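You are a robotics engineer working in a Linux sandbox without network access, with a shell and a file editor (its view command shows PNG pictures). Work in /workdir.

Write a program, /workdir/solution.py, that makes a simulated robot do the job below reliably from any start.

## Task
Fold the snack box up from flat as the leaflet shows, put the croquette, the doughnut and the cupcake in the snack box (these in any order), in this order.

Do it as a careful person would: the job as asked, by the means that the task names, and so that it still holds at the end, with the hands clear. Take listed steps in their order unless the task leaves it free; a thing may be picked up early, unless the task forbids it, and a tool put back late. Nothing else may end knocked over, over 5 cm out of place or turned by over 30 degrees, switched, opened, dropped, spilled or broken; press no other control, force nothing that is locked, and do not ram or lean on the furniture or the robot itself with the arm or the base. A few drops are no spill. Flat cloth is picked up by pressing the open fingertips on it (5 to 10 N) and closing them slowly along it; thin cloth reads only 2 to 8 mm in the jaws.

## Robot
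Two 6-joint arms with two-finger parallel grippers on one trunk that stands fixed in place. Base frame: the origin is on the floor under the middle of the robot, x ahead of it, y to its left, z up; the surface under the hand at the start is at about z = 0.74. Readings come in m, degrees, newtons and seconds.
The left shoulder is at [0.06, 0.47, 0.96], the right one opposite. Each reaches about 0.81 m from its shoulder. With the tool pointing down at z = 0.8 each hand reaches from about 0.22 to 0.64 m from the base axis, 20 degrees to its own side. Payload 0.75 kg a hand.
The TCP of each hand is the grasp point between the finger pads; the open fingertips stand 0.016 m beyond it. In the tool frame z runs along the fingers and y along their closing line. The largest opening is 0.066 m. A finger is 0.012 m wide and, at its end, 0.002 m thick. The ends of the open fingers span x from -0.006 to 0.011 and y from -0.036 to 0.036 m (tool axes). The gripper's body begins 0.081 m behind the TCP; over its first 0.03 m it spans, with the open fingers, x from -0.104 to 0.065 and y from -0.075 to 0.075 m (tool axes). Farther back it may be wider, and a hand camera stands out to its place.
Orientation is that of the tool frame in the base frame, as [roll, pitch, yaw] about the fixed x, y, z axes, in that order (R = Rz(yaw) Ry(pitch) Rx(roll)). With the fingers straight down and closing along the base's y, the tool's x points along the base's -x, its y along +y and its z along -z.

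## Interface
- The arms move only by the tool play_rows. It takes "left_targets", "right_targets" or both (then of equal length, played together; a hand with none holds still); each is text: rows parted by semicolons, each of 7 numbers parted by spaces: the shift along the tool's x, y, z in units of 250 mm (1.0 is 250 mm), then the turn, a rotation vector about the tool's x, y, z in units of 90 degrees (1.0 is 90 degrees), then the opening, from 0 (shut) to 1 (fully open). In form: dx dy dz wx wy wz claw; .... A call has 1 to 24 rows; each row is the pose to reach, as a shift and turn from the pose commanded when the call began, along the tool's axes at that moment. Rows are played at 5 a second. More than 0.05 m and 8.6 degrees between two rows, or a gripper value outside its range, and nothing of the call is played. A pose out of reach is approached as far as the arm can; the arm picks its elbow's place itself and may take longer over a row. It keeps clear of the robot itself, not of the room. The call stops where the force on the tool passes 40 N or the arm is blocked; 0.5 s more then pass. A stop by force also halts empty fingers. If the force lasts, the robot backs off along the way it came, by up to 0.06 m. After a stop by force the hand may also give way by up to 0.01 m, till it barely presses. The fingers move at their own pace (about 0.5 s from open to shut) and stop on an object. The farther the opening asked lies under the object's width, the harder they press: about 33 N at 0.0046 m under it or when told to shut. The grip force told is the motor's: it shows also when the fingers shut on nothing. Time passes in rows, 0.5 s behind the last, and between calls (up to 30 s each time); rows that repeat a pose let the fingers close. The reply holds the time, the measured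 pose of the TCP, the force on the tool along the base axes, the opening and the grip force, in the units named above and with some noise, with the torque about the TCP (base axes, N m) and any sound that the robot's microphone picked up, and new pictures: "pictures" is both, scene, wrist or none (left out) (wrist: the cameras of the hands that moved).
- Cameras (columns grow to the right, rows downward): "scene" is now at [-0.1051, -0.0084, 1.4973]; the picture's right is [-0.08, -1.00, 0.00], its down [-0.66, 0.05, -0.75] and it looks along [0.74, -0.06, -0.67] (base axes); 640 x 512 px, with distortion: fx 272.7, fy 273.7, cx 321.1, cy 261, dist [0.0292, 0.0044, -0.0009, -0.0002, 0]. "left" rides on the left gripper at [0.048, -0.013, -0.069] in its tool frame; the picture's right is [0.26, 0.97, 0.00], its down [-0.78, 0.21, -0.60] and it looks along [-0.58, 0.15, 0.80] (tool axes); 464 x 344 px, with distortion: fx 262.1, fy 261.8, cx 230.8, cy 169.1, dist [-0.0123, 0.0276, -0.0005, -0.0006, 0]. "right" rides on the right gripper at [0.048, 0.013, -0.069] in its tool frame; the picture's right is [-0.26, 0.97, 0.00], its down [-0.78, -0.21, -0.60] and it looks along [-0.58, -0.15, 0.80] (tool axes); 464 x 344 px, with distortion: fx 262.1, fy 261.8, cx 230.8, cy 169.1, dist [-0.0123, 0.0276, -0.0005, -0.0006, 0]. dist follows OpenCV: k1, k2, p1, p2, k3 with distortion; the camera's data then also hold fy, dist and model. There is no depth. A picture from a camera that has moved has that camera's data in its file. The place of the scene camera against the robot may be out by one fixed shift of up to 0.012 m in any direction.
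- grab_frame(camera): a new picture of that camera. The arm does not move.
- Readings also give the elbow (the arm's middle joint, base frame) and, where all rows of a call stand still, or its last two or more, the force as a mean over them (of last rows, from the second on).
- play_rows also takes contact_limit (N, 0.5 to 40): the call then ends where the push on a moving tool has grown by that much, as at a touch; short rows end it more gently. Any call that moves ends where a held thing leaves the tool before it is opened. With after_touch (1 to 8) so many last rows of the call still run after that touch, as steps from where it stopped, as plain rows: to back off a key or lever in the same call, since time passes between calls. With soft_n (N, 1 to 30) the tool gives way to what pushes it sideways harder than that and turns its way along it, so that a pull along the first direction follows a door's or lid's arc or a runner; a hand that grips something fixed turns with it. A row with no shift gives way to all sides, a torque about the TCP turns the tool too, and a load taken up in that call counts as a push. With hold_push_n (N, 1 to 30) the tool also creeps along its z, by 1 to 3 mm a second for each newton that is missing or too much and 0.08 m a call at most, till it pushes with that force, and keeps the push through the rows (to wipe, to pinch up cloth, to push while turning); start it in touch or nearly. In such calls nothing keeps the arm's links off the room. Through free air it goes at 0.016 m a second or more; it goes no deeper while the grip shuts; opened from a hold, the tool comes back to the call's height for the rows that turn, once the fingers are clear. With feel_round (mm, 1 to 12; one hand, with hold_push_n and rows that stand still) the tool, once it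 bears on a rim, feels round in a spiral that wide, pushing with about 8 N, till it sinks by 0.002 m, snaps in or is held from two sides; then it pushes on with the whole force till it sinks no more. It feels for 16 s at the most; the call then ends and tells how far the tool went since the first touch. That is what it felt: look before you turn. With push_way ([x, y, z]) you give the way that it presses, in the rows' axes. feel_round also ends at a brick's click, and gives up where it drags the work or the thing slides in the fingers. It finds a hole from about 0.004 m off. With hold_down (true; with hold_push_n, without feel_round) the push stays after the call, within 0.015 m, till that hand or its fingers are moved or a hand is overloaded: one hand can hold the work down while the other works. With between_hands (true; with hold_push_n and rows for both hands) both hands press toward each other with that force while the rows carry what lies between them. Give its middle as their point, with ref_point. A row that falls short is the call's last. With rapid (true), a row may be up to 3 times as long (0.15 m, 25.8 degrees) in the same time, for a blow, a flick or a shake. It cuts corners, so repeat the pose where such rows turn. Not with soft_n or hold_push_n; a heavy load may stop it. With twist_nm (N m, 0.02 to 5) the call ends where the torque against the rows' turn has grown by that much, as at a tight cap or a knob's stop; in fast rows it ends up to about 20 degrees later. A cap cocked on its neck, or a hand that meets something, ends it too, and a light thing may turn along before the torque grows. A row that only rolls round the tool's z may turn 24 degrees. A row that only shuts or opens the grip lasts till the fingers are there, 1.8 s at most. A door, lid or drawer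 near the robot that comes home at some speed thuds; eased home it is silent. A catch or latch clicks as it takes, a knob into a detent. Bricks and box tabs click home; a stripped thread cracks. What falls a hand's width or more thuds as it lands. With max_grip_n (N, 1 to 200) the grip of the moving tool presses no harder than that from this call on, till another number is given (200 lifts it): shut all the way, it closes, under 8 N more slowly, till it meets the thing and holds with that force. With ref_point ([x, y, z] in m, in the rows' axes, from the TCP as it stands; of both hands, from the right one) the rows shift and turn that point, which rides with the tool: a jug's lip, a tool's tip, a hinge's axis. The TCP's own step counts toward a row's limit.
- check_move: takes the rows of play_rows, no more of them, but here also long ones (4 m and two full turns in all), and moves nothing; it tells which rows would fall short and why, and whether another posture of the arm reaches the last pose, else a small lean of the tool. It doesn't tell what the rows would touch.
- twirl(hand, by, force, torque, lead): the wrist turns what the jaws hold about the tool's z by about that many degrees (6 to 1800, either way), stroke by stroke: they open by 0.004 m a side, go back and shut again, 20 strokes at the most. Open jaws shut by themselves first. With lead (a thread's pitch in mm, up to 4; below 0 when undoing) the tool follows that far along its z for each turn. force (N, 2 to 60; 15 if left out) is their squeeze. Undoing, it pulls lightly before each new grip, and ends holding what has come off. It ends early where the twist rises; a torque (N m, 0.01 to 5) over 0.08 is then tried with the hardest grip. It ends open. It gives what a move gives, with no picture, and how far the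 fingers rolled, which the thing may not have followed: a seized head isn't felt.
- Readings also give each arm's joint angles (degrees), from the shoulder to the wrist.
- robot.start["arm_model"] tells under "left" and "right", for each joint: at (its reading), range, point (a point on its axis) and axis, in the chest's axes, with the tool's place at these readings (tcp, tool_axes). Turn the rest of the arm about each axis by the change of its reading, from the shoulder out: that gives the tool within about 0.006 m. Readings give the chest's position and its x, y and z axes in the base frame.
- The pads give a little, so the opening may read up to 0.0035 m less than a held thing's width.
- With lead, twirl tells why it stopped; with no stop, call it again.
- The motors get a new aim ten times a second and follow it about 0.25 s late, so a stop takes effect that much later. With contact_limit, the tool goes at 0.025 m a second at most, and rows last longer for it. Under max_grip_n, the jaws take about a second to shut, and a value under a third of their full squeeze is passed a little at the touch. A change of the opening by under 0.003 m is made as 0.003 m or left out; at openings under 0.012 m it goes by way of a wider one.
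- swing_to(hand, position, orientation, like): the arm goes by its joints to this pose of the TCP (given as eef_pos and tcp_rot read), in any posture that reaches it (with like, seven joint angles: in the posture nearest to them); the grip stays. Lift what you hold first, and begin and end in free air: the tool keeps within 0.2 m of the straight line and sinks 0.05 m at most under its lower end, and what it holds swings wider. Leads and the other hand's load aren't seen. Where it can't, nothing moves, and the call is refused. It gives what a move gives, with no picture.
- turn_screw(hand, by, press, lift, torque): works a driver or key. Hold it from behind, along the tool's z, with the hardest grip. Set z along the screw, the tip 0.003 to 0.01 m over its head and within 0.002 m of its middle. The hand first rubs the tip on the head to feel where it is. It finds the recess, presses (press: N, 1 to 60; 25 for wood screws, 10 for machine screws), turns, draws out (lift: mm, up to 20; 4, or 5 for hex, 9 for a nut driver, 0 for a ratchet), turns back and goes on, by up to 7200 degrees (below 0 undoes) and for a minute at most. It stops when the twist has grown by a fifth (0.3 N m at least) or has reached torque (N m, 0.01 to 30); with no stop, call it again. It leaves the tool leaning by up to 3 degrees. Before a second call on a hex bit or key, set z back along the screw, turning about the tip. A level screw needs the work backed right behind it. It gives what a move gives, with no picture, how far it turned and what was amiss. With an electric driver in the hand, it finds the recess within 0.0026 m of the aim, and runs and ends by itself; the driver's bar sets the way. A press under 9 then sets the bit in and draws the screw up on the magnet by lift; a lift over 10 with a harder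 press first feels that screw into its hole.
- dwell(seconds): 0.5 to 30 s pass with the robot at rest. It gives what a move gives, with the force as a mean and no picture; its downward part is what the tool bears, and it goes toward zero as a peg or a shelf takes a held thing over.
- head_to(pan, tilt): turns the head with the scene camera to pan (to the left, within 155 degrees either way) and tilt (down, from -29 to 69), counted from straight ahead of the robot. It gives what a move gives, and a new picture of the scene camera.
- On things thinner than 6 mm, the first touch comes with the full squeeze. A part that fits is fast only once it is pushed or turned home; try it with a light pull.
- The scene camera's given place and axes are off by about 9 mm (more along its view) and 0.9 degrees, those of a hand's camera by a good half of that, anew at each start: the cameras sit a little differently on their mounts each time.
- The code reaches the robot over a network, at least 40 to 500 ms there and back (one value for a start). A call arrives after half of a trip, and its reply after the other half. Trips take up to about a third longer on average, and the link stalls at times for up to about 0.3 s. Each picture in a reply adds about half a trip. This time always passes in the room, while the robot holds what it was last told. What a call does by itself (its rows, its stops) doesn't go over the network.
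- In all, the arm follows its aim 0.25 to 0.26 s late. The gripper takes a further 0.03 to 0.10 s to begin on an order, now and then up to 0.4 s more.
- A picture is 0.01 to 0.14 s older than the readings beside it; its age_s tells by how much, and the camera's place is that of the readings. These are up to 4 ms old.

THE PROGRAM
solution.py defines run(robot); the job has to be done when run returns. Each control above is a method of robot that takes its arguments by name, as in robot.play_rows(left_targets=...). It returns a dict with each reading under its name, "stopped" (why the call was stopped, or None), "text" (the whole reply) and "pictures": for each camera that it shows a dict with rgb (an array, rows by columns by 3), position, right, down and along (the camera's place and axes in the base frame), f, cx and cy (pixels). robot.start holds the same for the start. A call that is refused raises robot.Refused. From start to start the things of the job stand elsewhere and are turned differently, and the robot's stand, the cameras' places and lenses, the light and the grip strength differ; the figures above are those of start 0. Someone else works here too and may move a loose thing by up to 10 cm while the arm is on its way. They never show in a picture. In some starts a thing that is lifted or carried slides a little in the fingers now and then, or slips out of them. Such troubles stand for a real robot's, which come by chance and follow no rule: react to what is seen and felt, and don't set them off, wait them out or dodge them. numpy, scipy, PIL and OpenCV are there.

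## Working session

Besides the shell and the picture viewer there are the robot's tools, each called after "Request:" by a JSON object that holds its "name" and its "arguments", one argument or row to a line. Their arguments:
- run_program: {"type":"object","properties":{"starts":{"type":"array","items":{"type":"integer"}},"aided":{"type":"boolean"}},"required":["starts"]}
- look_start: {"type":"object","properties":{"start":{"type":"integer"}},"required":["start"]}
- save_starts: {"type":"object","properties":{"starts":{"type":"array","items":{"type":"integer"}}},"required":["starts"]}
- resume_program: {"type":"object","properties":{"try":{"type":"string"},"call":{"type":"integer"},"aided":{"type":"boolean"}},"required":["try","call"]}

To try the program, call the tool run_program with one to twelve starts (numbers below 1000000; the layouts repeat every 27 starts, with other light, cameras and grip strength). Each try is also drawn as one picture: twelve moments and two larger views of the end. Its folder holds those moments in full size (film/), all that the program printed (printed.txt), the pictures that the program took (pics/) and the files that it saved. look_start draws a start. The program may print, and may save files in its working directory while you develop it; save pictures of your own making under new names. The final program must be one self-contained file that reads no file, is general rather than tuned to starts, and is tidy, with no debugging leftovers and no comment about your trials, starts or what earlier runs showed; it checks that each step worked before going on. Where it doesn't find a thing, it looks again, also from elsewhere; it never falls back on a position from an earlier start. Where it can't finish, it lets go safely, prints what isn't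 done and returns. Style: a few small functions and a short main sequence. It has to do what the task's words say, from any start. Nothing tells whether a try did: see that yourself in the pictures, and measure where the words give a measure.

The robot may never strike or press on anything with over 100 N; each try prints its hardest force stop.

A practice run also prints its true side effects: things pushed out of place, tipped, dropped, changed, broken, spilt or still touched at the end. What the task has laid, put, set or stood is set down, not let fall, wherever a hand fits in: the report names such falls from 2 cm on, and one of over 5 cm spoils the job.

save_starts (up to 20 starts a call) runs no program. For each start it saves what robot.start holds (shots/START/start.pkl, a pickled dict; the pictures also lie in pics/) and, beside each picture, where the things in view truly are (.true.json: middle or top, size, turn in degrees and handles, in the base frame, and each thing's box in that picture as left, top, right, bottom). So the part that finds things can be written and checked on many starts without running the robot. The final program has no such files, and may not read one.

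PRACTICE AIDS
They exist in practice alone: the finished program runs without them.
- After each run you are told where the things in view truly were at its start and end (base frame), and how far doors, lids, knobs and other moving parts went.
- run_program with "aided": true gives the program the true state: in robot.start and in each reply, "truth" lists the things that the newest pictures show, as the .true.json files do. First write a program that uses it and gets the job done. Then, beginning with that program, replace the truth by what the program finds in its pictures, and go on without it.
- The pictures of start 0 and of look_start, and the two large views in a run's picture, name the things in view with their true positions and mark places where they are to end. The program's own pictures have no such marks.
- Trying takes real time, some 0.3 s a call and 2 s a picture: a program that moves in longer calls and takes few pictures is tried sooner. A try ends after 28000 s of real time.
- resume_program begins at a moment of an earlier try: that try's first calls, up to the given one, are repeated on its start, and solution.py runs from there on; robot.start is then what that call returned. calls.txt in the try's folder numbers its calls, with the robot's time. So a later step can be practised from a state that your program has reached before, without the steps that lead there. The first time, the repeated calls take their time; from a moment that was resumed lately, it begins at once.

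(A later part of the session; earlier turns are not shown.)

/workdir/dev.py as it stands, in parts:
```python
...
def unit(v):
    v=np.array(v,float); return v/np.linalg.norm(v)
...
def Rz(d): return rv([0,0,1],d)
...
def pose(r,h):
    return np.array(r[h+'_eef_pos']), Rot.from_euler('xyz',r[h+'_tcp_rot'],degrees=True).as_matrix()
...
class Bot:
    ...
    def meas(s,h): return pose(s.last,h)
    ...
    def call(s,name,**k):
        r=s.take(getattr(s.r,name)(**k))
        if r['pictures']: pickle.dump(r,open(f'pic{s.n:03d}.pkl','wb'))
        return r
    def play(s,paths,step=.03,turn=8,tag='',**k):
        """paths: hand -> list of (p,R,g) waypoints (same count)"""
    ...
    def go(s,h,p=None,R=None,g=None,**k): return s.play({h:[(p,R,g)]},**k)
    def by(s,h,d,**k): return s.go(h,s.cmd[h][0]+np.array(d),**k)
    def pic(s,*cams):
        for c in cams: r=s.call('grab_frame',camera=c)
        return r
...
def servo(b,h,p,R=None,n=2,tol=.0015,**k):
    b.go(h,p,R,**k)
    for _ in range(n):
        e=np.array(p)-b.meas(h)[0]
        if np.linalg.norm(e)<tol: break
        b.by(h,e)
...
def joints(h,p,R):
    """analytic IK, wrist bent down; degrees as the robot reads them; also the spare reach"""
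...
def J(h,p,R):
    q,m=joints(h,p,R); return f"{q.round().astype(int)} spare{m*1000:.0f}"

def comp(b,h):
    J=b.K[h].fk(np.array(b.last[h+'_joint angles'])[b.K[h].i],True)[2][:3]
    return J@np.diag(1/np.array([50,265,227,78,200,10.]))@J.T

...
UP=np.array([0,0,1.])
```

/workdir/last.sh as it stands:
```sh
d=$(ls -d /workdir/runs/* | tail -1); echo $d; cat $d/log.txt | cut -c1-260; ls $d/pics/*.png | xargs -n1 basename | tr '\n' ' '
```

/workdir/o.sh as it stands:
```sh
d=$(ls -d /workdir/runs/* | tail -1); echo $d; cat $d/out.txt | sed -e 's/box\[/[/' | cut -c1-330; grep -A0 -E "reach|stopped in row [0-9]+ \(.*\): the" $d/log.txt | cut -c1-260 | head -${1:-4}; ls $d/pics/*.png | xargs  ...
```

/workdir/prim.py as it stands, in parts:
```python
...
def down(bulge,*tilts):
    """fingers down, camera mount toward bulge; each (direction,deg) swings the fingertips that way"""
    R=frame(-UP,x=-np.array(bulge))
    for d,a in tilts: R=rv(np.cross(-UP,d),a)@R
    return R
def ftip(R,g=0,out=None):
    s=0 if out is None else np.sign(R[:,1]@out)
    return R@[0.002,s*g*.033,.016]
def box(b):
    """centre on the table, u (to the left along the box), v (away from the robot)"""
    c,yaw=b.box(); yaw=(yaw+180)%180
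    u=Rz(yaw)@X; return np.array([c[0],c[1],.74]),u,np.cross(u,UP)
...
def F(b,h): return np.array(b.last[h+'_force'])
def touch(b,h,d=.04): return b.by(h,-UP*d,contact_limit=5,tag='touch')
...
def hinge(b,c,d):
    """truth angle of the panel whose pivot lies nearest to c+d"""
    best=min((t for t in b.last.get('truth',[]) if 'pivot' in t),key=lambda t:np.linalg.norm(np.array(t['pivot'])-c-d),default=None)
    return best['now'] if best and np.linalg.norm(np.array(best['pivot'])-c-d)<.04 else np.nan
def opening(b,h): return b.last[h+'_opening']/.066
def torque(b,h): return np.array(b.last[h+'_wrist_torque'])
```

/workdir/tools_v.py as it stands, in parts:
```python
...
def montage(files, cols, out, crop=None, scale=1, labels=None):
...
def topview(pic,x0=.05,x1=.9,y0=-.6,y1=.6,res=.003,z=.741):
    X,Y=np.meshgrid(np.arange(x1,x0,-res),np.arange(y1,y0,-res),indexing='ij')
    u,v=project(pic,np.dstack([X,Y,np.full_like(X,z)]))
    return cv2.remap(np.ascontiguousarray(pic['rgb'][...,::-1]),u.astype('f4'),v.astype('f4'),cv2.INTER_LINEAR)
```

Request:
{"name": "run_program", "arguments": {
  "starts": [16],
  "aided": true
}}

```text
start 16: the program crashed; ended at 238 s after 169 calls; force stops 2, the hardest at 40 N; side effects: snack box back is still touched; picture: runs/040_start16/film.png
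truly, at the start (base frame, m): snack box middle [0.371, 0.198, 0.741], turned 84.0 degrees; croquette middle [0.377, -0.23, 0.759], turned 78.0 degrees; snack box inside top [0.367, 0.199, 0.743], turned 84.0 degrees; doughnut middle [0.46, -0.247, 0.756], turned 78.0 degrees; cupcake middle [0.546, -0.265, 0.763], turned 78.0 degrees; snack box left outer wall middle [0.357, 0.077, 0.741], turned to 0.0 degrees (shut 90.0, open 0.0); snack box back wall middle [0.281, 0.209, 0.741], turned to 0.0 degrees (shut 90.0, open 0.0); snack box left back ear middle [0.268, 0.085, 0.741], turned to 0.0 degrees (shut 90.0, open 0.0); snack box left wall top middle [0.354, 0.05, 0.741], turned to 0.0 degrees (shut 90.0, open 0.0); snack box left inner wall middle [0.351, 0.023, 0.741], turned to 0.0 degrees (shut 90.0, open 0.0); snack box front wall middle [0.461, 0.188, 0.741], turned to 0.0 degrees (shut 90.0, open 0.0); snack box left front ear middle [0.446, 0.065, 0.741], turned to 0.0 degrees (shut 90.0, open 0.0); snack box right outer wall middle [0.385, 0.32, 0.741], turned to 0.0 degrees (shut 90.0, open 0.0); snack box right back ear middle [0.296, 0.332, 0.741], turned to 0.0 degrees (shut 90.0, open 0.0); cake tray middle [0.46, -0.247, 0.746], turned 78.0 degrees; snack box right wall top middle [0.388, 0.347, 0.741], turned to 0.0 degrees (shut 90.0, open 0.0)
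truly, at the end (base frame, m): snack box middle [0.452, 0.161, 0.741], turned 83.0 degrees; croquette middle [0.377, -0.23, 0.759], turned 78.0 degrees; snack box inside top [0.448, 0.162, 0.743], turned 83.0 degrees; doughnut middle [0.46, -0.247, 0.756], turned 78.0 degrees; cupcake middle [0.546, -0.265, 0.763], turned 78.0 degrees; snack box back wall middle [0.401, 0.168, 0.761], turned to 128.0 degrees (shut 90.0, open 0.0); snack box right back ear middle [0.415, 0.291, 0.759], turned to 0.1 degrees (shut 90.0, open 0.0); snack box left back ear middle [0.385, 0.045, 0.759], turned to 0.1 degrees (shut 90.0, open 0.0); snack box right outer wall middle [0.467, 0.283, 0.742], turned to 0.2 degrees (shut 90.0, open 0.0); snack box left outer wall middle [0.437, 0.04, 0.742], turned to 0.2 degrees (shut 90.0, open 0.0); snack box front wall middle [0.542, 0.15, 0.742], turned to 1.2 degrees (shut 90.0, open 0.0); snack box right wall top middle [0.47, 0.31, 0.742], turned to -0.1 degrees (shut 90.0, open 0.0); snack box left wall top middle [0.434, 0.013, 0.742], turned to -0.1 degrees (shut 90.0, open 0.0); snack box right front ear middle [0.556, 0.274, 0.742], turned to 0.9 degrees (shut 90.0, open 0.0); snack box left front ear middle [0.525, 0.027, 0.742], turned to 0.4 degrees (shut 90.0, open 0.0); snack box right inner wall middle [0.474, 0.337, 0.742], turned to -0.0 degrees (shut 90.0, open 0.0)
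truly, parts that move: snack box left outer wall turns from 90 (shut) to 0 (open) degrees: 0 at the start, 0 to 0.9 on the way, 0.2 at the end; snack box back wall turns from 90 (shut) to 0 (open) degrees: 0 at the start, 0 to 128 on the way, 128 at the end; snack box left back ear turns from 90 (shut) to 0 (open) degrees: 0 at the start, 0 to 0.2 on the way, 0.1 at the end; snack box left wall top turns from 90 (shut) to 0 (open) degrees: 0 at the start, -0.1 to 0 on the way, -0.1 at the end; snack box left inner wall turns from 90 (shut) to 0 (open) degrees: 0 at the start, -0.1 to 0 on the way, -0.1 at the end; snack box front wall turns from 90 (shut) to 0 (open) degrees: 0 at the start, 0 to 2.2 on the way, 1.2 at the end; snack box left front ear turns from 90 (shut) to 0 (open) degrees: 0 at the start, 0 to 0.5 on the way, 0.4 at the end; snack box right outer wall turns from 90 (shut) to 0 (open) degrees: 0 at the start, 0 to 0.7 on the way, 0.2 at the end
out of reach
```

```bash
cd /workdir; ./o.sh
```

```text
/workdir/runs/040_start16

1 rest 0.1 lv[t3 a0 in59,4 o66 g1 n6 z20 b-1] dr5[t0 a0 in58,4 o65 g0 n-5 z22 b2] sq[t1 a0 in60,4 o31 g1 n2 z2 b-0] 
1 rest 0.0 lv[t3 a0 in57,4 o66 g1 n4 z21 b-1] dr5[t0 a0 in56,4 o65 g0 n-5 z20 b3] sq[t1 a0 in57,4 o36 g1 n-0 z21 b1] [t1 a0 in57,4 o31 g0 n1 z4 b-1] 
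1 rest 0.1 lv[t3 a0 in57,4 o66 g1 n5 z20 b-1] dr4[t0 a0 in57,4 o65 g0 n-5 z21 b1] sq[t1 a0 in57,4 o29 g4 n3 z22 b-5] 
1 rest 0.1 lv[t3 a0 in57,4 o66 g1 n4 z20 b-2] dr4[t0 a0 in57,4 o66 g0 n-4 z22 b2] sq[t1 a0 in57,4 o24 g4 n6 z23 b-6] 
1 rest 0.2 
-1 rest 0.1 lv[t1 a0 in54,2 o65 g0 n-8 z20 b1] dr0[t1 a0 in54,2 o65 g0 n-10 z20 b4] sq[t1 a0 in53,2 o60 g16 n-9 z18 b9] [t-9 a13 in54,3 o59 g16 n-10 z23 b10] [t-19 a26 in54,5 o58 g15 n-10 z23 b10] [t-30 a10 in62,6 o0 g24 n0 z13 b3] 
-1 rest 9.6 lv[t1 a10 in53,2 o65 g0 n-7 z16 b1] sq[t1 a10 in53,2 o60 g10 n-5 z16 b3] [t-9 a23 in53,4 o59 g10 n-8 z17 b3] [t-19 a35 in53,5 o57 g9 n-7 z17 b3] [t-32 a46 in62,6 o49 g7 n-8 z16 b5] 
-1 rest 20.2 lv[t1 a20 in49,2 o66 g0 n-5 z12 b2] sq[t1 a21 in50,3 o59 g8 n-6 z11 b3] [t-9 a34 in51,4 o57 g9 n-7 z17 b4] [t-19 a48 in52,5 o54 g9 n-7 z17 b4] [t-32 a57 in64,6 o43 g6 n-8 z15 b8] 
-1 rest 28.1 seat[t3 a28 in50,6 o66 g0 n0 z1 b0] pinch[t2 a82 in68,28 o2 g33 n-3 z2 b-2] deep[t2 a78 in70,25 o4 g9 n-2 z2 b2] 
#31  l:[495 221 760] e[0 0 0] F[-2  0  2] o31 | box[0.419, 0.226, 0.742] y84 t0 lo1 stopped in row 4 (left hand): the force on the tool passed its limit at 40 N (the readings are from after the stop); the commanded pose is now the measured one
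--
#55  l:[488 206 760] e[0 0 0] F[-1  0  4] o31 | box[0.416, 0.21, 0.741] y83 t0 lo1 stopped in row 1 (left hand): the force on the tool passed its limit at 40 N (the readings are from after the stop); the commanded pose is now the measured one
--
000_left.png 000_right.png 000_scene.png 002_scene.png 013_scene.png 
```

```bash
cd /workdir; ./last.sh | tail -5 | cut -c1-500; python3 -c "
from prim import *
for cx,cy in [(.38,.2),(.38,.28),(.42,.25),(.45,.25),(.45,.33),(.452,.161)]:
  for yaw in (-20,0,20):
    u=Rz(yaw)@Y; v=Rz(yaw)@X; c=np.array([cx,cy,.7415]); s=''
    for sg in (1,-1):
      o=sg*v; th=np.radians(147); s+=J('left',c+o*.0664+(o*np.cos(th)+UP*np.sin(th))*.038,down(u,(-o,90-147)))+'   '
    print(cx,cy,yaw,s)
"
```

```text
#167  l:[382 172 780] e[0 0 8] F[-3  2  2] o11 | box[0.461, 0.161, 0.743] y84 t1 F2 B63 
#168  l:[383 170 780] e[ 2 -1  8] F[-2  2  2] o4 | box[0.455, 0.16, 0.741] y84 t0 F1 B78 
#169  l:[413 168 775] e[ 1 -3 17] F[-2  2  7] o4 | box[0.452, 0.161, 0.741] y83 t0 F1 B128 rfe1 
      ['left hand out of reach, approached as far as the arm can: row 9 (row 9: joint 2 at its end (1 is at the shoulder); short by 0.005 m and 5.0 degrees)']
000_left.png 000_right.png 000_scene.png 002_scene.png 013_scene.png 
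0.38 0.2 -20 [  49   37  130 -145   46  -99] spare296   [ 35  64  60  14 112 104] spare53   
0.38 0.2 0 [  55   39  123 -112   48 -110] spare266   [ 31  61  67  26 104 115] spare71   
0.38 0.2 20 [  58   42  113  -85   56 -120] spare225   [ 27  56  78  38  92 122] spare99   
0.38 0.28 -20 [  37   35  141 -163   53  -91] spare348   [ 28  57  76   7 104  96] spare94   
0.38 0.28 0 [  45   36  136 -130   52  -97] spare325   [ 23  55  80  19  99 106] spare107   
0.38 0.28 20 [  50   38  128 -100   53 -107] spare288   [ 18  52  88  31  91 114] spare130   
0.42 0.25 -20 [  37   37  131 -160   45  -95] spare300   [ 29  66  56   8 115  98] spare46   
0.42 0.25 0 [  44   38  126 -126   46 -106] spare278   [ 24  63  62  21 108 111] spare59   
0.42 0.25 20 [  49   41  117  -96   52 -117] spare240   [ 20  59  72  33  98 119] spare83   
0.45 0.25 -20 [  33   38  125 -163   41  -96] spare277   [ 27  73  40   7 123  98] spare20   
0.45 0.25 0 [  41   40  121 -127   43 -109] spare256   [ 23  69  48  21 116 112] spare31   
0.45 0.25 20 [  45   42  112  -96   50 -121] spare220   [ 19  64  60  33 104 122] spare55   
0.45 0.33 -20 [ 20  36 133 180  46 -90] spare311   [ 20  64  59   0 114  90] spare51   
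0.45 0.33 0 [  29   37  131 -146   46  -98] spare300   [ 15  63  61  13 111 103] spare57   
0.45 0.33 20 [  35   39  124 -113   48 -109] spare271   [ 10  60  69  26 103 114] spare75   
0.452 0.161 -20 [  45   42  112 -142   35 -108] spare221   [ 34  87  11  18 137 111] spare-27   
0.452 0.161 0 [  50   45  105 -107   42 -125] spare193   [ 30  87  11  33 129 131] spare-10   
0.452 0.161 20 [  53   49   95  -81   54 -134] spare153   [ 27  73  40  40 108 135] spare19   
```

```bash
cd /workdir; cat > lay.py <<'E'
import json,pickle,numpy as np,cv2
from tools_v import *
ims=[]
for n in range(27):
    s=pickle.load(open(f'shots/{n}/start.pkl','rb')); T={}
    for c in ['scene','left','right']:
        for t in json.load(open(f'shots/{n}/pics/000_{c}.true.json'))['things']: T[t['name']]=t
    im=topview(s['pictures']['scene'],.1,.85,-.55,.7,.005); ims.append(im)
    L=T.get('snack box leaflet'); b=T['snack box']; t=T['cake tray']
    print(n,b['centre'][:2],b['yaw'],'tray',t['centre'][:2],t['yaw'],'leaf',L and (L['centre'],L['size'],L['yaw']))
montage(ims,6,'v/a.png',labels=list(range(27)))
E
python3 lay.py
```

```text
0 [0.482, 0.097] -136.0 tray [0.498, -0.286] -73.0 leaf None
1 [0.386, 0.157] -69.0 tray [0.388, -0.167] -86.0 leaf NoneTraceback (most recent call last):
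  File "/workdir/lay.py", line 9, in <module>
    L=T.get('snack box leaflet'); b=T['snack box']; t=T['cake tray']
                                                      ~^^^^^^^^^^^^^
KeyError: 'cake tray'
```

```bash
cd /workdir; sed -i "s/t=T\['cake tray'\]/t=T.get('cake tray',T.get('doughnut',b))/; s/^    print(n.*/    print(n,b['centre'][:2],b['yaw'],'tray',t['centre'][:2],t['yaw'],end=' | ')/" lay.py; python3 lay.py
```

```text
0 [0.482, 0.097] -136.0 tray [0.498, -0.286] -73.0 | 1 [0.386, 0.157] -69.0 tray [0.388, -0.167] -86.0 | 2 [0.42, 0.098] -82.0 tray [0.493, -0.305] 42.0 | 3 [0.355, 0.102] 69.0 tray [0.4, -0.419] -43.0 | 4 [0.435, 0.036] 133.0 tray [0.419, -0.397] -82.0 | 5 [0.481, 0.195] -94.0 tray [0.499, -0.202] -33.0 | 6 [0.392, 0.104] -93.0 tray [0.407, -0.285] -103.0 | 7 [0.327, 0.101] -131.0 tray [0.448, -0.281] 59.0 | 8 [0.378, 0.18] -109.0 tray [0.396, -0.265] 96.0 | 9 [0.413, 0.252] 72.0 tray [0.514, -0.255] -74.0 | 10 [0.435, 0.247] -80.0 tray [0.398, -0.145] -66.0 | 11 [0.377, 0.148] -56.0 tray [0.464, -0.283] -63.0 | 12 [0.386, 0.219] 126.0 tray [0.53, -0.209] 43.0 | 13 [0.371, 0.14] 82.0 tray [0.348, -0.304] -24.0 | 14 [0.412, 0.004] -131.0 tray [0.443, -0.325] -81.0 | 15 [0.344, 0.155] -142.0 tray [0.467, -0.243] 69.0 | 16 [0.371, 0.198] 84.0 tray [0.46, -0.247] 78.0 | 17 [0.484, 0.116] -87.0 tray [0.452, -0.208] 84.0 | 18 [0.419, 0.167] 84.0 tray [0.506, -0.227] 173.0 | 19 [0.494, 0.197] -80.0 tray [0.501, -0.258] 33.0 | 20 [0.471, 0.186] -76.0 tray [0.533, -0.287] -170.0 | 21 [0.321, 0.117] 101.0 tray [0.346, -0.305] 146.0 | 22 [0.453, 0.175] 97.0 tray [0.479, -0.31] 144.0 | 23 [0.42, 0.091] -50.0 tray [0.605, -0.245] 100.0 | 24 [0.353, 0.184] -140.0 tray [0.364, -0.282] -20.0 | 25 [0.375, 0.037] -108.0 tray [0.357, -0.365] -164.0 | 26 [0.445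, 0.152] 80.0 tray [0.487, -0.35] 81.0 | 
```

View /workdir/v/a.png

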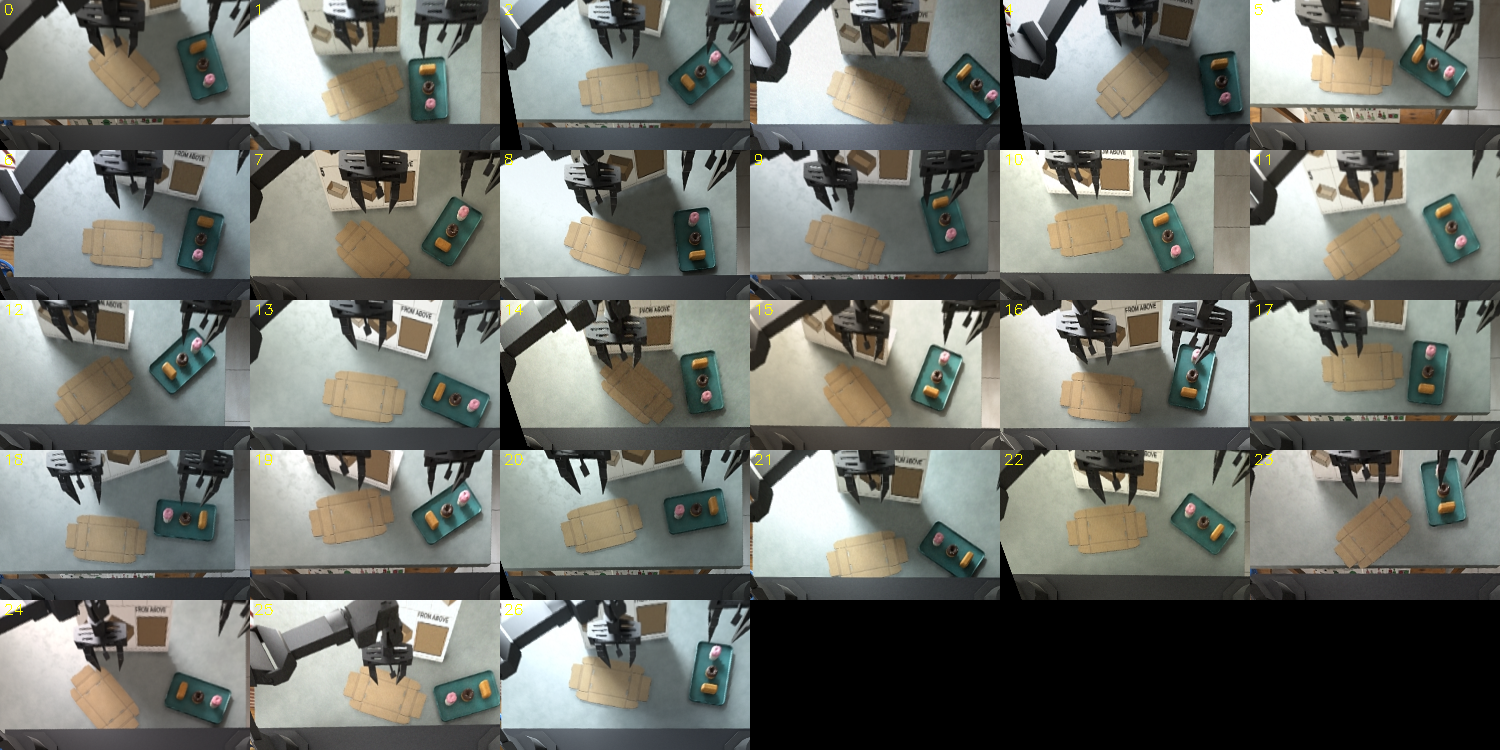

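```bash
cd /workdir
cat > st.py <<'E'
from prim import *
def cs(d): return np.cos(np.radians(d)),np.sin(np.radians(d))
def sync(b,h): b.cmd[h]=(b.meas(h)[0],b.cmd[h][1])
def seat(b,h,p,R,g):
    b.play({h:[(p+UP*.07,R,g),(p+UP*.014,R,g)]}); servo(b,h,p+UP*.014); touch(b,h)
def push(b,h,H): return dict(hold_push_n=H,push_way=list(b.cmd[h][1].T@-UP))
def unload(b,h): b.cmd[h]=(b.meas(h)[0]-comp(b,h)@F(b,h),b.cmd[h][1])
def drag(b,h,to):
    c,u,v=box(b); R=down(u); seat(b,h,c-ftip(R),R,0); b.play({h:[(None,None,None)]*4},hold_push_n=8)
    b.play({h:[(b.cmd[h][0]+(np.array(to)-c)*[1,1,0],None,None)]},hold_push_n=8,step=.015)
    unload(b,h); b.go(h,b.meas(h)[0]+UP*.08,step=.015); sync(b,h); b.pic('scene')
def wall(b,h,s,out,G=17,H=21,top=145):
    g=lambda: opening(b,h)
    def rep(tag):
        p,R=b.meas(h); t=np.degrees(np.arcsin(R[:,2]@n)); c1=box(b)[0]; i=p+ftip(R,g(),n)
        print(f"{tag}[t{t:.0f} a{hinge(b,c1,o*.066):.0f} in{(i-c1)@o*1e3:.0f},{(i-c1)[2]*1e3:.0f} o{g()*66:.0f} g{b.last[h+'_grip_force']:.0f} n{F(b,h)@n:.0f} z{F(b,h)[2]:.0f} b{(c1-c)@n*1e3:.0f}]",end=' ',file=out,flush=True)
    for k in range(6):
        c,u,v=box(b); o=s*v; n=-o; e=np.cross(UP,n); a=hinge(b,c,o*.066); Rt=lambda t: down(u,(n,t)); Hh=c+o*.0664+UP*.0015
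        print(f'\n{s} rest {a:.1f}',end=' ',file=out)
        if a>35: break
        if k==5 or c[0]<.3: return
        flat=a<6; t=-4; R=Rt(t); kw=lambda: push(b,h,H if flat else 16)
        seat(b,h,c+o*(.0664+.0484*cs(a)[0]+.005-.066)-ftip(R,1,n),R,1); b.play({h:[(None,None,None)]*6},**kw())
        p0=b.meas(h)[0]
        for i in range(8):
            P=comp(b,h)@(3*n); P[2]=0
            b.play({h:[(b.cmd[h][0]+P,None,None)]*3},step=.005,**kw())
            if (b.meas(h)[0]-p0)@n>.003: break
        rep(f'dr{i}')
        A=b.cmd[h][0]+ftip(R,1,n); T0=torque(b,h)@e; tq=[T0]
        while t<14 and tq[-1]<T0+.35:
            t+=1; R=Rt(t); b.play({h:[(A-ftip(R,1,n),R,1)]*2},**kw()); tq.append(torque(b,h)@e)
        rep('lv'+','.join('%.0f'%(q*10) for q in tq)); t0=t
        A=A+n*.002
        b.play({h:[(A-ftip(R,.9,n),None,.72)]*3},max_grip_n=G if flat else 12,**kw()); rep('sq')
        for dt in ([11,24] if flat else [16,34]):
            if g()<.76: break
            R=Rt(t0-dt); b.play({h:[(A+n*dt*.0003*flat-ftip(R,g(),n),R,.72 if flat else .65)]*3},turn=1.5,step=.008,**kw()); rep('')
        if not flat and g()>.7:
            path=[(A-ftip(Rt(t),w,n),Rt(t),w) for t,w in zip(np.linspace(t0-dt,t0-8,8),np.linspace(.68,.33,8))]
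            b.play({h:path},turn=4,step=.008,**push(b,h,12)); rep('up')
        unload(b,h); b.call('dwell',seconds=3)
        p,R=b.meas(h); I=p+ftip(R,g(),n)
        b.play({h:[(p,R,None),(I+UP*.004-ftip(R,1,n),R,1),(I+UP*.07-ftip(Rt(0),1,n),Rt(0),1)]},step=.01); sync(b,h)
    def at(th,r,g): return (Hh+(o*cs(th)[0]+UP*cs(th)[1])*r,down(u,(n,90-th)),g)
    edge=lambda th: Hh+(o*cs(th)[0]+UP*cs(th)[1])*.0484
    R=Rt(0); z=.026; p=edge(a)-o*.02-UP*(z-.016)
    b.play({h:[(p+UP*.05,R,1)]}); servo(b,h,p); rep('seat')
    path=[]; off=b.cmd[h][0]-b.meas(h)[0]
    for th in np.linspace(a,90,6):
        d=z*cs(th)[0]/cs(th)[1]
        path.append((edge(th)-o*d/2-UP*(z-.016)+off+comp(b,h)@(-4*UP),R,max(d/.066,0) if th<90 else 0))
    b.play({h:path+[(None,None,0)]*3},max_grip_n=200,step=.01); rep('pinch')
    Hh=b.meas(h)[0]*[1,1,0]+UP*.7415; r=b.meas(h)[0][2]-.7415; Hh=Hh+comp(b,h)@(-6*UP)
    b.play({h:[at(y,r,0) for y in np.linspace(90,top,10)[1:]]},step=.01,turn=7); b.call('dwell',seconds=6); rep('over')
    b.play({h:[at(y,r,0) for y in np.linspace(top,90,10)[1:]]},step=.01,turn=7); rep('back')
    p,R=b.meas(h); b.play({h:[(p,None,.4),(p+UP*.07,None,.4)]},step=.015); rep('rest')
E
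cat > solution.py <<'E'
import sys; sys.path.insert(0,'/workdir')
from st import *
def run(robot):
    b=Bot(robot); b.both=False; out=open('out.txt','w'); h='left'
    b.play({'left':[([.3,.3,.95],down(Y),1)],'right':[([.33,-.25,.95],down(-Y),0)]})
    b.pic('scene')
    drag(b,h,[.44,.33,0])
    wall(b,h,1,out)
    wall(b,h,-1,out)
    b.go(h,[.3,.45,.95]); b.pic('scene')
E
python3 fake.py 16 | tail -5
```

```text
fake ok
```

Request:
{"name": "run_program", "arguments": {
  "starts": [16],
  "aided": true
}}

```text
start 16: the program crashed; ended at 100 s after 73 calls; force stops 0; side effects: snack box front is still touched; picture: runs/041_start16/film.png
truly, at the start (base frame, m): snack box middle [0.371, 0.198, 0.741], turned 84.0 degrees; croquette middle [0.377, -0.23, 0.759], turned 78.0 degrees; snack box inside top [0.367, 0.199, 0.743], turned 84.0 degrees; doughnut middle [0.46, -0.247, 0.756], turned 78.0 degrees; cupcake middle [0.546, -0.265, 0.763], turned 78.0 degrees; snack box left outer wall middle [0.357, 0.077, 0.741], turned to 0.0 degrees (shut 90.0, open 0.0); snack box back wall middle [0.281, 0.209, 0.741], turned to 0.0 degrees (shut 90.0, open 0.0); snack box left back ear middle [0.268, 0.085, 0.741], turned to 0.0 degrees (shut 90.0, open 0.0); snack box left wall top middle [0.354, 0.05, 0.741], turned to 0.0 degrees (shut 90.0, open 0.0); snack box left inner wall middle [0.351, 0.023, 0.741], turned to 0.0 degrees (shut 90.0, open 0.0); snack box front wall middle [0.461, 0.188, 0.741], turned to 0.0 degrees (shut 90.0, open 0.0); snack box left front ear middle [0.446, 0.065, 0.741], turned to 0.0 degrees (shut 90.0, open 0.0); snack box right outer wall middle [0.385, 0.32, 0.741], turned to 0.0 degrees (shut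 90.0, open 0.0); snack box right back ear middle [0.296, 0.332, 0.741], turned to 0.0 degrees (shut 90.0, open 0.0); cake tray middle [0.46, -0.247, 0.746], turned 78.0 degrees; snack box right wall top middle [0.388, 0.347, 0.741], turned to 0.0 degrees (shut 90.0, open 0.0)
truly, at the end (base frame, m): snack box middle [0.417, 0.306, 0.741], turned 83.0 degrees; croquette middle [0.377, -0.23, 0.759], turned 78.0 degrees; snack box inside top [0.413, 0.306, 0.743], turned 83.0 degrees; doughnut middle [0.46, -0.247, 0.756], turned 78.0 degrees; cupcake middle [0.546, -0.265, 0.763], turned 78.0 degrees; snack box front wall middle [0.502, 0.295, 0.757], turned to 39.0 degrees (shut 90.0, open 0.0); snack box left front ear middle [0.485, 0.172, 0.756], turned to 0.1 degrees (shut 90.0, open 0.0); snack box right front ear middle [0.516, 0.419, 0.756], turned to 0.2 degrees (shut 90.0, open 0.0); snack box left outer wall middle [0.402, 0.184, 0.742], turned to 0.5 degrees (shut 90.0, open 0.0); snack box right outer wall middle [0.433, 0.428, 0.742], turned to 0.7 degrees (shut 90.0, open 0.0); snack box left wall top middle [0.399, 0.157, 0.742], turned to -0.0 degrees (shut 90.0, open 0.0); snack box back wall middle [0.327, 0.317, 0.742], turned to 0.3 degrees (shut 90.0, open 0.0); snack box right wall top middle [0.436, 0.455, 0.742], turned to -0.0 degrees (shut 90.0, open 0.0); snack box left inner wall middle [0.395, 0.131, 0.742], turned to -0.0 degrees (shut 90.0, open 0.0); snack box right inner wall middle [0.44, 0.481, 0.742], turned to -0.0 degrees (shut 90.0, open 0.0); snack box left back ear middle [0.313, 0.194, 0.742], turned to 0.2 degrees (shut 90.0, open 0.0)
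truly, parts that move: snack box left outer wall turns from 90 (shut) to 0 (open) degrees: 0 at the start, 0 to 0.7 on the way, 0.5 at the end; snack box back wall turns from 90 (shut) to 0 (open) degrees: 0 at the start, 0 to 0.3 on the way, 0.3 at the end; snack box left back ear turns from 90 (shut) to 0 (open) degrees: 0 at the start, 0 to 0.2 on the way, 0.2 at the end; snack box left wall top turns from 90 (shut) to 0 (open) degrees: 0 at the start, 0 to 0 on the way, -0 at the end; snack box left inner wall turns from 90 (shut) to 0 (open) degrees: 0 at the start, 0 to 0 on the way, -0 at the end; snack box front wall turns from 90 (shut) to 0 (open) degrees: 0 at the start, 0 to 39.1 on the way, 39 at the end; snack box left front ear turns from 90 (shut) to 0 (open) degrees: 0 at the start, 0 to 0.2 on the way, 0.1 at the end; snack box right outer wall turns from 90 (shut) to 0 (open) degrees: 0 at the start, 0 to 1.1 on the way, 0.7 at the end
out of reach
```

```bash
cd /workdir; sed -i 's/cut -c1-330/cut -c1-480/' o.sh; ./o.sh
```

```text
/workdir/runs/041_start16

1 rest 0.1 dr7[t-9 a0 in54,4 o64 g0 n-6 z22 b-2] lv-6,-4,-5,-5,-5,-6,-5,-5,-6,-5,-6,-5,-5,0[t3 a0 in55,4 o65 g0 n0 z22 b4] sq[t3 a1 in55,4 o59 g16 n-10 z22 b3] [t-8 a14 in55,3 o58 g16 n-8 z26 b3] [t-21 a7 in61,3 o48 g0 n-6 z26 b6] 
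1 rest 7.1 dr6[t-9 a7 in55,4 o65 g0 n-6 z15 b2] lv-4,-3,-4,-4,-3,-4,-4,-4,-4,-4,-4,-4,6[t3 a7 in54,4 o66 g0 n1 z16 b7] sq[t3 a7 in54,4 o59 g10 n-6 z16 b6] [t-13 a27 in55,3 o58 g10 n-4 z15 b7] [t-31 a39 in69,4 o44 g7 n1 z21 b10] 
      ['left hand out of reach, approached as far as the arm can: row 2 (row 2: joint 6 at its end (1 is at the shoulder); short by 0.008 m and 2.0 degrees)']
000_left.png 000_right.png 000_scene.png 002_scene.png 013_scene.png 
```

```bash
cd /workdir
python3 - <<'E'
import re
s=open('st.py').read()
a=s.index("        for dt in ([11,24]"); b=s.index("        unload(b,h); b.call('dwell',seconds=3)")
s=s[:a]+'''        for dt in ([9,17,25] if flat else [10,20,30]):
            if g()<.76: break
            R=Rt(t0-dt); b.play({h:[(A+n*dt*.0003*flat-ftip(R,g(),n),R,.72)]*2},turn=1.5,step=.008,max_grip_n=(G if flat else 12)-(dt-8)*.28,**kw()); rep('')
'''+s[b:]
s=s.replace("if a>35: break","if a>16.5: break").replace("flat=a<6","flat=a<5")
a=s.index("    R=Rt(0); z=.026"); b=s.index("    Hh=b.meas(h)[0]*[1,1,0]+UP*.7415")
s=s[:a]+'''    R=Rt(0); seat(b,h,edge(a)*[1,1,0]+UP*.74+o*(.005-.066)-ftip(R,1,n),R,1); b.play({h:[(None,None,None)]*4},**push(b,h,7)); rep('seat')
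    z=edge(a)[2]-.743; p0=b.cmd[h][0]; path=[]
    for th in np.linspace(a,90,12):
        d=z*cs(th)[0]/cs(th)[1]
        path.append((p0+edge(th)-edge(a)+o*(.028-d/2),R,max(d/.066,0) if th<90 else 0))
    for i in range(0,12,3):
        b.play({h:[x for x in path[i:i+3] for _ in range(2)]},max_grip_n=200,step=.01,**push(b,h,7)); rep('')
    b.play({h:[(None,None,0)]*3},max_grip_n=6)
    for i in range(6):
        dz=b.meas(h)[0][2]-.7775
        if dz<.002: break
        b.play({h:[(b.cmd[h][0]-UP*min(dz,.006),None,0)]*2}); rep('deep')
    b.play({h:[(None,None,0)]*3},max_grip_n=200); unload(b,h); rep('pinch')
'''+s[b:]
open('st.py','w').write(s)
E
sed -i 's/\[.44,.33,0\]/[.44,.26,0]/' solution.py; python3 fake.py 16 | tail -5; python3 -c "
from prim import *
for cx,cy in [(.40,.2),(.42,.2),(.42,.25),(.42,.3),(.45,.25)]:
  for yaw in (-45,-20,0,20,45):
    u=Rz(yaw)@Y; v=Rz(yaw)@X; c=np.array([cx,cy,.7415]); s=''
    for sg in (1,-1):
      o=sg*v
      for t in (0,-28):
        R=down(u,(-o,t)); q,m=joints('left',c+o*.055-ftip(R,1,-o),R); s+=f'J6 {q[4]:3.0f} sp{m*1e3:4.0f} | '
    print(cx,cy,yaw,s)
"
```

```text
fake ok
0.4 0.2 -45 J6  59 sp  84 | J6  14 sp 188 | J6  34 sp 259 | J6  74 sp 154 | 
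0.4 0.2 -20 J6  58 sp  88 | J6  17 sp 189 | J6  34 sp 255 | J6  73 sp 156 | 
0.4 0.2 0 J6  56 sp 101 | J6  26 sp 186 | J6  36 sp 238 | J6  69 sp 159 | 
0.4 0.2 20 J6  52 sp 121 | J6  36 sp 182 | J6  39 sp 212 | J6  64 sp 164 | 
0.4 0.2 45 J6  47 sp 155 | J6  48 sp 175 | J6  44 sp 175 | J6  54 sp 171 | 
0.42 0.2 -45 J6  62 sp  68 | J6  16 sp 173 | J6  36 sp 242 | J6  76 sp 138 | 
0.42 0.2 -20 J6  61 sp  72 | J6  18 sp 173 | J6  36 sp 240 | J6  76 sp 140 | 
0.42 0.2 0 J6  59 sp  84 | J6  27 sp 171 | J6  38 sp 224 | J6  72 sp 143 | 
0.42 0.2 20 J6  55 sp 104 | J6  37 sp 167 | J6  41 sp 199 | J6  66 sp 148 | 
0.42 0.2 45 J6  50 sp 137 | J6  49 sp 160 | J6  46 sp 162 | J6  56 sp 155 | 
0.42 0.25 -45 J6  56 sp  98 | J6  14 sp 200 | J6  33 sp 268 | J6  72 sp 167 | 
0.42 0.25 -20 J6  56 sp  98 | J6  13 sp 201 | J6  32 sp 270 | J6  72 sp 167 | 
0.42 0.25 0 J6  55 sp 108 | J6  21 sp 200 | J6  34 sp 257 | J6  69 sp 170 | 
0.42 0.25 20 J6  52 sp 126 | J6  31 sp 196 | J6  37 sp 234 | J6  64 sp 174 | 
0.42 0.25 45 J6  47 sp 157 | J6  43 sp 189 | J6  41 sp 198 | J6  55 sp 181 | 
0.42 0.3 -45 J6  52 sp 123 | J6  14 sp 223 | J6  30 sp 288 | J6  68 sp 191 | 
0.42 0.3 -20 J6  53 sp 120 | J6   9 sp 225 | J6  29 sp 296 | J6  69 sp 191 | 
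0.42 0.3 0 J6  51 sp 127 | J6  16 sp 224 | J6  30 sp 286 | J6  67 sp 193 | 
0.42 0.3 20 J6  49 sp 143 | J6  26 sp 221 | J6  33 sp 266 | J6  63 sp 197 | 
0.42 0.3 45 J6  45 sp 172 | J6  38 sp 215 | J6  37 sp 230 | J6  55 sp 203 | 
0.45 0.25 -45 J6  61 sp  72 | J6  18 sp 174 | J6  36 sp 241 | J6  75 sp 141 | 
0.45 0.25 -20 J6  61 sp  71 | J6  16 sp 175 | J6  35 sp 245 | J6  76 sp 141 | 
0.45 0.25 0 J6  60 sp  81 | J6  23 sp 174 | J6  37 sp 233 | J6  73 sp 144 | 
0.45 0.25 20 J6  56 sp  98 | J6  33 sp 171 | J6  40 sp 211 | J6  68 sp 148 | 
0.45 0.25 45 J6  51 sp 129 | J6  45 sp 164 | J6  44 sp 175 | J6  59 sp 155 | 
```

Request:
{"name": "run_program", "arguments": {
  "starts": [16],
  "aided": true
}}

```text
start 16: the program crashed; ended at 129 s after 89 calls; force stops 0; side effects: snack box front is still touched; picture: runs/042_start16/film.png
truly, at the start (base frame, m): snack box middle [0.371, 0.198, 0.741], turned 84.0 degrees; croquette middle [0.377, -0.23, 0.759], turned 78.0 degrees; snack box inside top [0.367, 0.199, 0.743], turned 84.0 degrees; doughnut middle [0.46, -0.247, 0.756], turned 78.0 degrees; cupcake middle [0.546, -0.265, 0.763], turned 78.0 degrees; snack box left outer wall middle [0.357, 0.077, 0.741], turned to 0.0 degrees (shut 90.0, open 0.0); snack box back wall middle [0.281, 0.209, 0.741], turned to 0.0 degrees (shut 90.0, open 0.0); snack box left back ear middle [0.268, 0.085, 0.741], turned to 0.0 degrees (shut 90.0, open 0.0); snack box left wall top middle [0.354, 0.05, 0.741], turned to 0.0 degrees (shut 90.0, open 0.0); snack box left inner wall middle [0.351, 0.023, 0.741], turned to 0.0 degrees (shut 90.0, open 0.0); snack box front wall middle [0.461, 0.188, 0.741], turned to 0.0 degrees (shut 90.0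, open 0.0); snack box left front ear middle [0.446, 0.065, 0.741], turned to 0.0 degrees (shut 90.0, open 0.0); snack box right outer wall middle [0.385, 0.32, 0.741], turned to 0.0 degrees (shut 90.0, open 0.0); snack box right back ear middle [0.296, 0.332, 0.741], turned to 0.0 degrees (shut 90.0, open 0.0); cake tray middle [0.46, -0.247, 0.746], turned 78.0 degrees; snack box right wall top middle [0.388, 0.347, 0.741], turned to 0.0 degrees (shut 90.0, open 0.0)
truly, at the end (base frame, m): snack box middle [0.435, 0.23, 0.741], turned 83.0 degrees; croquette middle [0.377, -0.23, 0.759], turned 78.0 degrees; snack box inside top [0.431, 0.23, 0.743], turned 83.0 degrees; doughnut middle [0.46, -0.247, 0.756], turned 78.0 degrees; cupcake middle [0.546, -0.265, 0.763], turned 78.0 degrees; snack box front wall middle [0.491, 0.223, 0.763], turned to 115.7 degrees (shut 90.0, open 0.0); snack box left front ear middle [0.476, 0.099, 0.762], turned to -0.0 degrees (shut 90.0, open 0.0); snack box right front ear middle [0.507, 0.346, 0.762], turned to 0.0 degrees (shut 90.0, open 0.0); snack box left outer wall middle [0.42, 0.108, 0.742], turned to 0.4 degrees (shut 90.0, open 0.0); snack box right outer wall middle [0.45, 0.351, 0.742], turned to 0.4 degrees (shut 90.0, open 0.0); snack box back wall middle [0.345, 0.241, 0.742], turned to 0.3 degrees (shut 90.0, open 0.0); snack box left wall top middle [0.416, 0.081, 0.742], turned to -0.1 degrees (shut 90.0, open 0.0); snack box right wall top middle [0.454, 0.378, 0.742], turned to -0.0 degrees (shut 90.0, open 0.0); snack box left inner wall middle [0.413, 0.054, 0.742], turned to -0.0 degrees (shut 90.0, open 0.0); snack box left back ear middle [0.331, 0.118, 0.742], turned to 0.3 degrees (shut 90.0,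 open 0.0); snack box right inner wall middle [0.457, 0.405, 0.742], turned to -0.0 degrees (shut 90.0, open 0.0)
truly, parts that move: snack box left outer wall turns from 90 (shut) to 0 (open) degrees: 0 at the start, 0 to 0.8 on the way, 0.4 at the end; snack box back wall turns from 90 (shut) to 0 (open) degrees: 0 at the start, 0 to 0.3 on the way, 0.3 at the end; snack box left back ear turns from 90 (shut) to 0 (open) degrees: 0 at the start, 0 to 0.3 on the way, 0.3 at the end; snack box left wall top turns from 90 (shut) to 0 (open) degrees: 0 at the start, -0.1 to 0 on the way, -0.1 at the end; snack box left inner wall turns from 90 (shut) to 0 (open) degrees: 0 at the start, 0 to 0 on the way, -0 at the end; snack box front wall turns from 90 (shut) to 0 (open) degrees: 0 at the start, 0 to 115.7 on the way, 115.7 at the end; snack box left front ear turns from 90 (shut) to 0 (open) degrees: 0 at the start, 0 to 0 on the way, -0 at the end; snack box right outer wall turns from 90 (shut) to 0 (open) degrees: 0 at the start, 0 to 1.1 on the way, 0.4 at the end
out of reach
```

```bash
cd /workdir; sed -i 's/cut -c1-480/cut -c1-900/' o.sh; ./o.sh
```

```text
/workdir/runs/042_start16

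1 rest 0.1 dr5[t-8 a0 in55,3 o65 g0 n-2 z22 b0] lv-7,-5,-6,-6,-5,-5,-6,-5,-5,-6,-6,-6,-6,8[t4 a0 in54,5 o66 g0 n3 z23 b1] sq[t3 a0 in59,4 o55 g16 n-8 z20 b1] [t-6 a11 in59,4 o55 g14 n-7 z23 b1] [t-14 a20 in59,3 o54 g13 n-8 z24 b1] [t-22 a30 in60,3 o53 g10 n-9 z24 b2] 
1 rest 12.0 dr4[t-8 a12 in52,4 o65 g0 n-3 z16 b1] lv-5,-3,-4,-4,-5,-5,-4,-4,-5,-4,-5,-4,6[t4 a12 in53,5 o66 g0 n2 z18 b6] sq[t4 a12 in56,4 o58 g9 n-5 z14 b6] [t-6 a25 in56,4 o56 g10 n-3 z17 b6] [t-16 a37 in57,3 o54 g8 n-4 z14 b6] [t-26 a47 in60,3 o50 g5 n-5 z17 b8] 
1 rest 23.2 seat[t-1 a23 in50,4 o66 g0 n7 z11 b0] [t-2 a34 in78,11 o29 g13 n1 z5 b-1] [t-2 a48 in81,20 o17 g23 n-3 z7 b-2] [t-3 a64 in78,28 o10 g18 n-5 z7 b-2] [t-2 a85 in68,32 o3 g33 n1 z11 b-1] deep[t-3 a79 in71,31 o5 g8 n1 z11 b-1] deep[t-4 a73 in73,29 o8 g8 n-0 z13 b-1] deep[t-4 a66 in76,26 o11 g8 n-1 z16 b-1] deep[t-5 a60 in77,23 o14 g7 n-5 z15 b-1] deep[t-5 a58 in78,22 o15 g8 n-5 z17 b-1] pinch[t-4 a62 in77,24 o12 g29 n-1 z22 b-1] 
      ['left hand out of reach, approached as far as the arm can: row 8 (row 8: joint 6 at its end (1 is at the shoulder); short by 0.007 m and 7.0 degrees)']
000_left.png 000_right.png 000_scene.png 002_scene.png 013_scene.png 
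```

```bash
cd /workdir; python3 -c "
import pickle,numpy as np
from prim import *
rec=pickle.load(open('runs/042_start16/rec.pkl','rb'))
for c,r,t,h in rec[-3:]: print(r['left_joint angles'], J('left',*pose(r,'left')))
print(np.array(pickle.load(open('shots/16/start.pkl','rb'))['arm_model']['left']['range']).T)
c=np.array([.435,.23,.7415]); u=Rz(-7)@Y; o=Rz(-7)@X
for bul in (u,-u):
  for th in (90,105,115,125,135,145): print(th,J('left',c+o*.0664+(o*np.cos(np.radians(th))+UP*np.sin(np.radians(th)))*.045,down(bul,(-o,90-th))))
"
```

```text
[29.1, 40.2, 0.0, 85.1, 0.5, 49.1, 113.5] [ 29  40  85   0  49 114] spare122
[29.0, 40.0, 0.0, 85.1, 0.9, 49.8, 113.4] [ 29  40  85   1  50 113] spare122
[35.3, 31.1, 0.0, 111.2, -60.1, 16.2, 175.5] [ 35  31 111 -60  16 175] spare217
[[-175. -104.    0.    2. -175. -105. -175.]
 [ 175.   70.    0.  178.  175.  126.  175.]]
90 [ 29  43  78   0  59 112] spare99
105 [ 32  35  96 -11  36 123] spare158
115 [ 35  32 106 -30  23 144] spare194
125 [  37   31  114  -76   17 -169] spare226
135 [  40   33  120 -117   26 -126] spare251
145 [  43   37  123 -132   40 -108] spare267
90 [ 29  43  78   0  59 -68] spare99
105 [ 32  35  96 -11  36 -57] spare158
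115 [ 35  32 106 -30  23 -36] spare194
125 [ 37  31 114 -76  17  11] spare226
135 [  40   33  120 -117   26   54] spare251
145 [  43   37  123 -132   40   72] spare267
```

```bash
cd /workdir
python3 - <<'E'
s=open('st.py').read()
a=s.index("    b.play({h:[(None,None,0)]*3},max_grip_n=6)"); b=s.index("    b.play({h:[(None,None,0)]*3},max_grip_n=200); unload")
s=s[:a]+s[b:]
s=s.replace("down(u,(n,t))","down(-u,(n,t))").replace("down(u,(n,90-th))","down(-u,(n,90-th))").replace("R=down(u); seat","R=down(-u); seat")
s+='''
def pick(h,poses_of):
    def margin(f):
        Q=np.array([joints(h,p,R)[0] for p,R,g in poses_of(f)]); return 175-np.abs(np.unwrap(Q[:,5],period=360)).max()
    return max((1,-1),key=margin)
def ear(b,h,e,s,out,end=132,r=.028):
    c,u,v=box(b); Xe,Ye=e*u,s*v; Hh=c+Xe*.095+Ye*.0664+UP*.003; P=Hh+Xe*.042-Ye*.05
    def at(S,t,f,P):
        d=(S-P)*[1,1,0]; w=min(np.linalg.norm(d)/cs(t)[0]/.066,1); d=unit(d); R=down(f*np.cross(UP,d),(d,t))
        return P-ftip(R,w,-d),R,w
    S=lambda be,r: Hh+r*(cs(be)[0]*Xe-cs(be)[1]*Ye)
    way=lambda f: [at(S(-32,.028),0,f,P)]+[at(S(be,r),12,f,P) for be in np.linspace(-25,end,16)]
    f=pick(h,way); W=way(f)
    def rep(tag):
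        p,R=b.meas(h); c1,u1,v1=box(b); H1=c1+e*u1*.095+s*v1*.0664; i=p+ftip(R,opening(b,h),-Ye)-H1
        print(f"{tag}[a{hinge(b,H1,UP*.02+Ye*.003):.0f} w{hinge(b,c1,Ye*.066):.0f} P{i@Xe*1e3:.0f},{i@Ye*1e3:.0f},{i[2]*1e3:.0f} g{b.last[h+'_grip_force']:.0f} z{F(b,h)[2]:.0f} yaw{np.degrees(u1@v):.0f}]",end=' ',file=out,flush=True)
    print(f'\\near {e} {s}',end=' ',file=out)
    p,R,g=W[0]; b.play({h:[(b.cmd[h][0]*[1,1,0]+UP*.84,None,None),(p+UP*.075,R,1)]}); servo(b,h,p+UP*.065); b.by(h,-UP*.05,step=.015); rep('in'); touch(b,h)
    b.play({h:[(None,None,None)]*3},**push(b,h,10),max_grip_n=15); off=b.cmd[h][0]-p; rep('pin')
    for i in range(1,17,3):
        b.play({h:[(p+off,R,g) for p,R,g in W[i:i+3]]},step=.01,turn=5,**push(b,h,10)); rep('')
    b.call('dwell',seconds=5); rep('held')
    b.play({h:[(p+off,R,g) for p,R,g in W[-2:-12:-1]]},step=.01,turn=5,**push(b,h,10)); rep('back')
    unload(b,h); b.go(h,b.meas(h)[0]+UP*.07,step=.015); sync(b,h); rep('rest')
'''
open('st.py','w').write(s)
E
sed -i 's/down(Y),1/down(-Y),1/' solution.py; python3 fake.py 16 | tail -5
```

```text
fake ok
```

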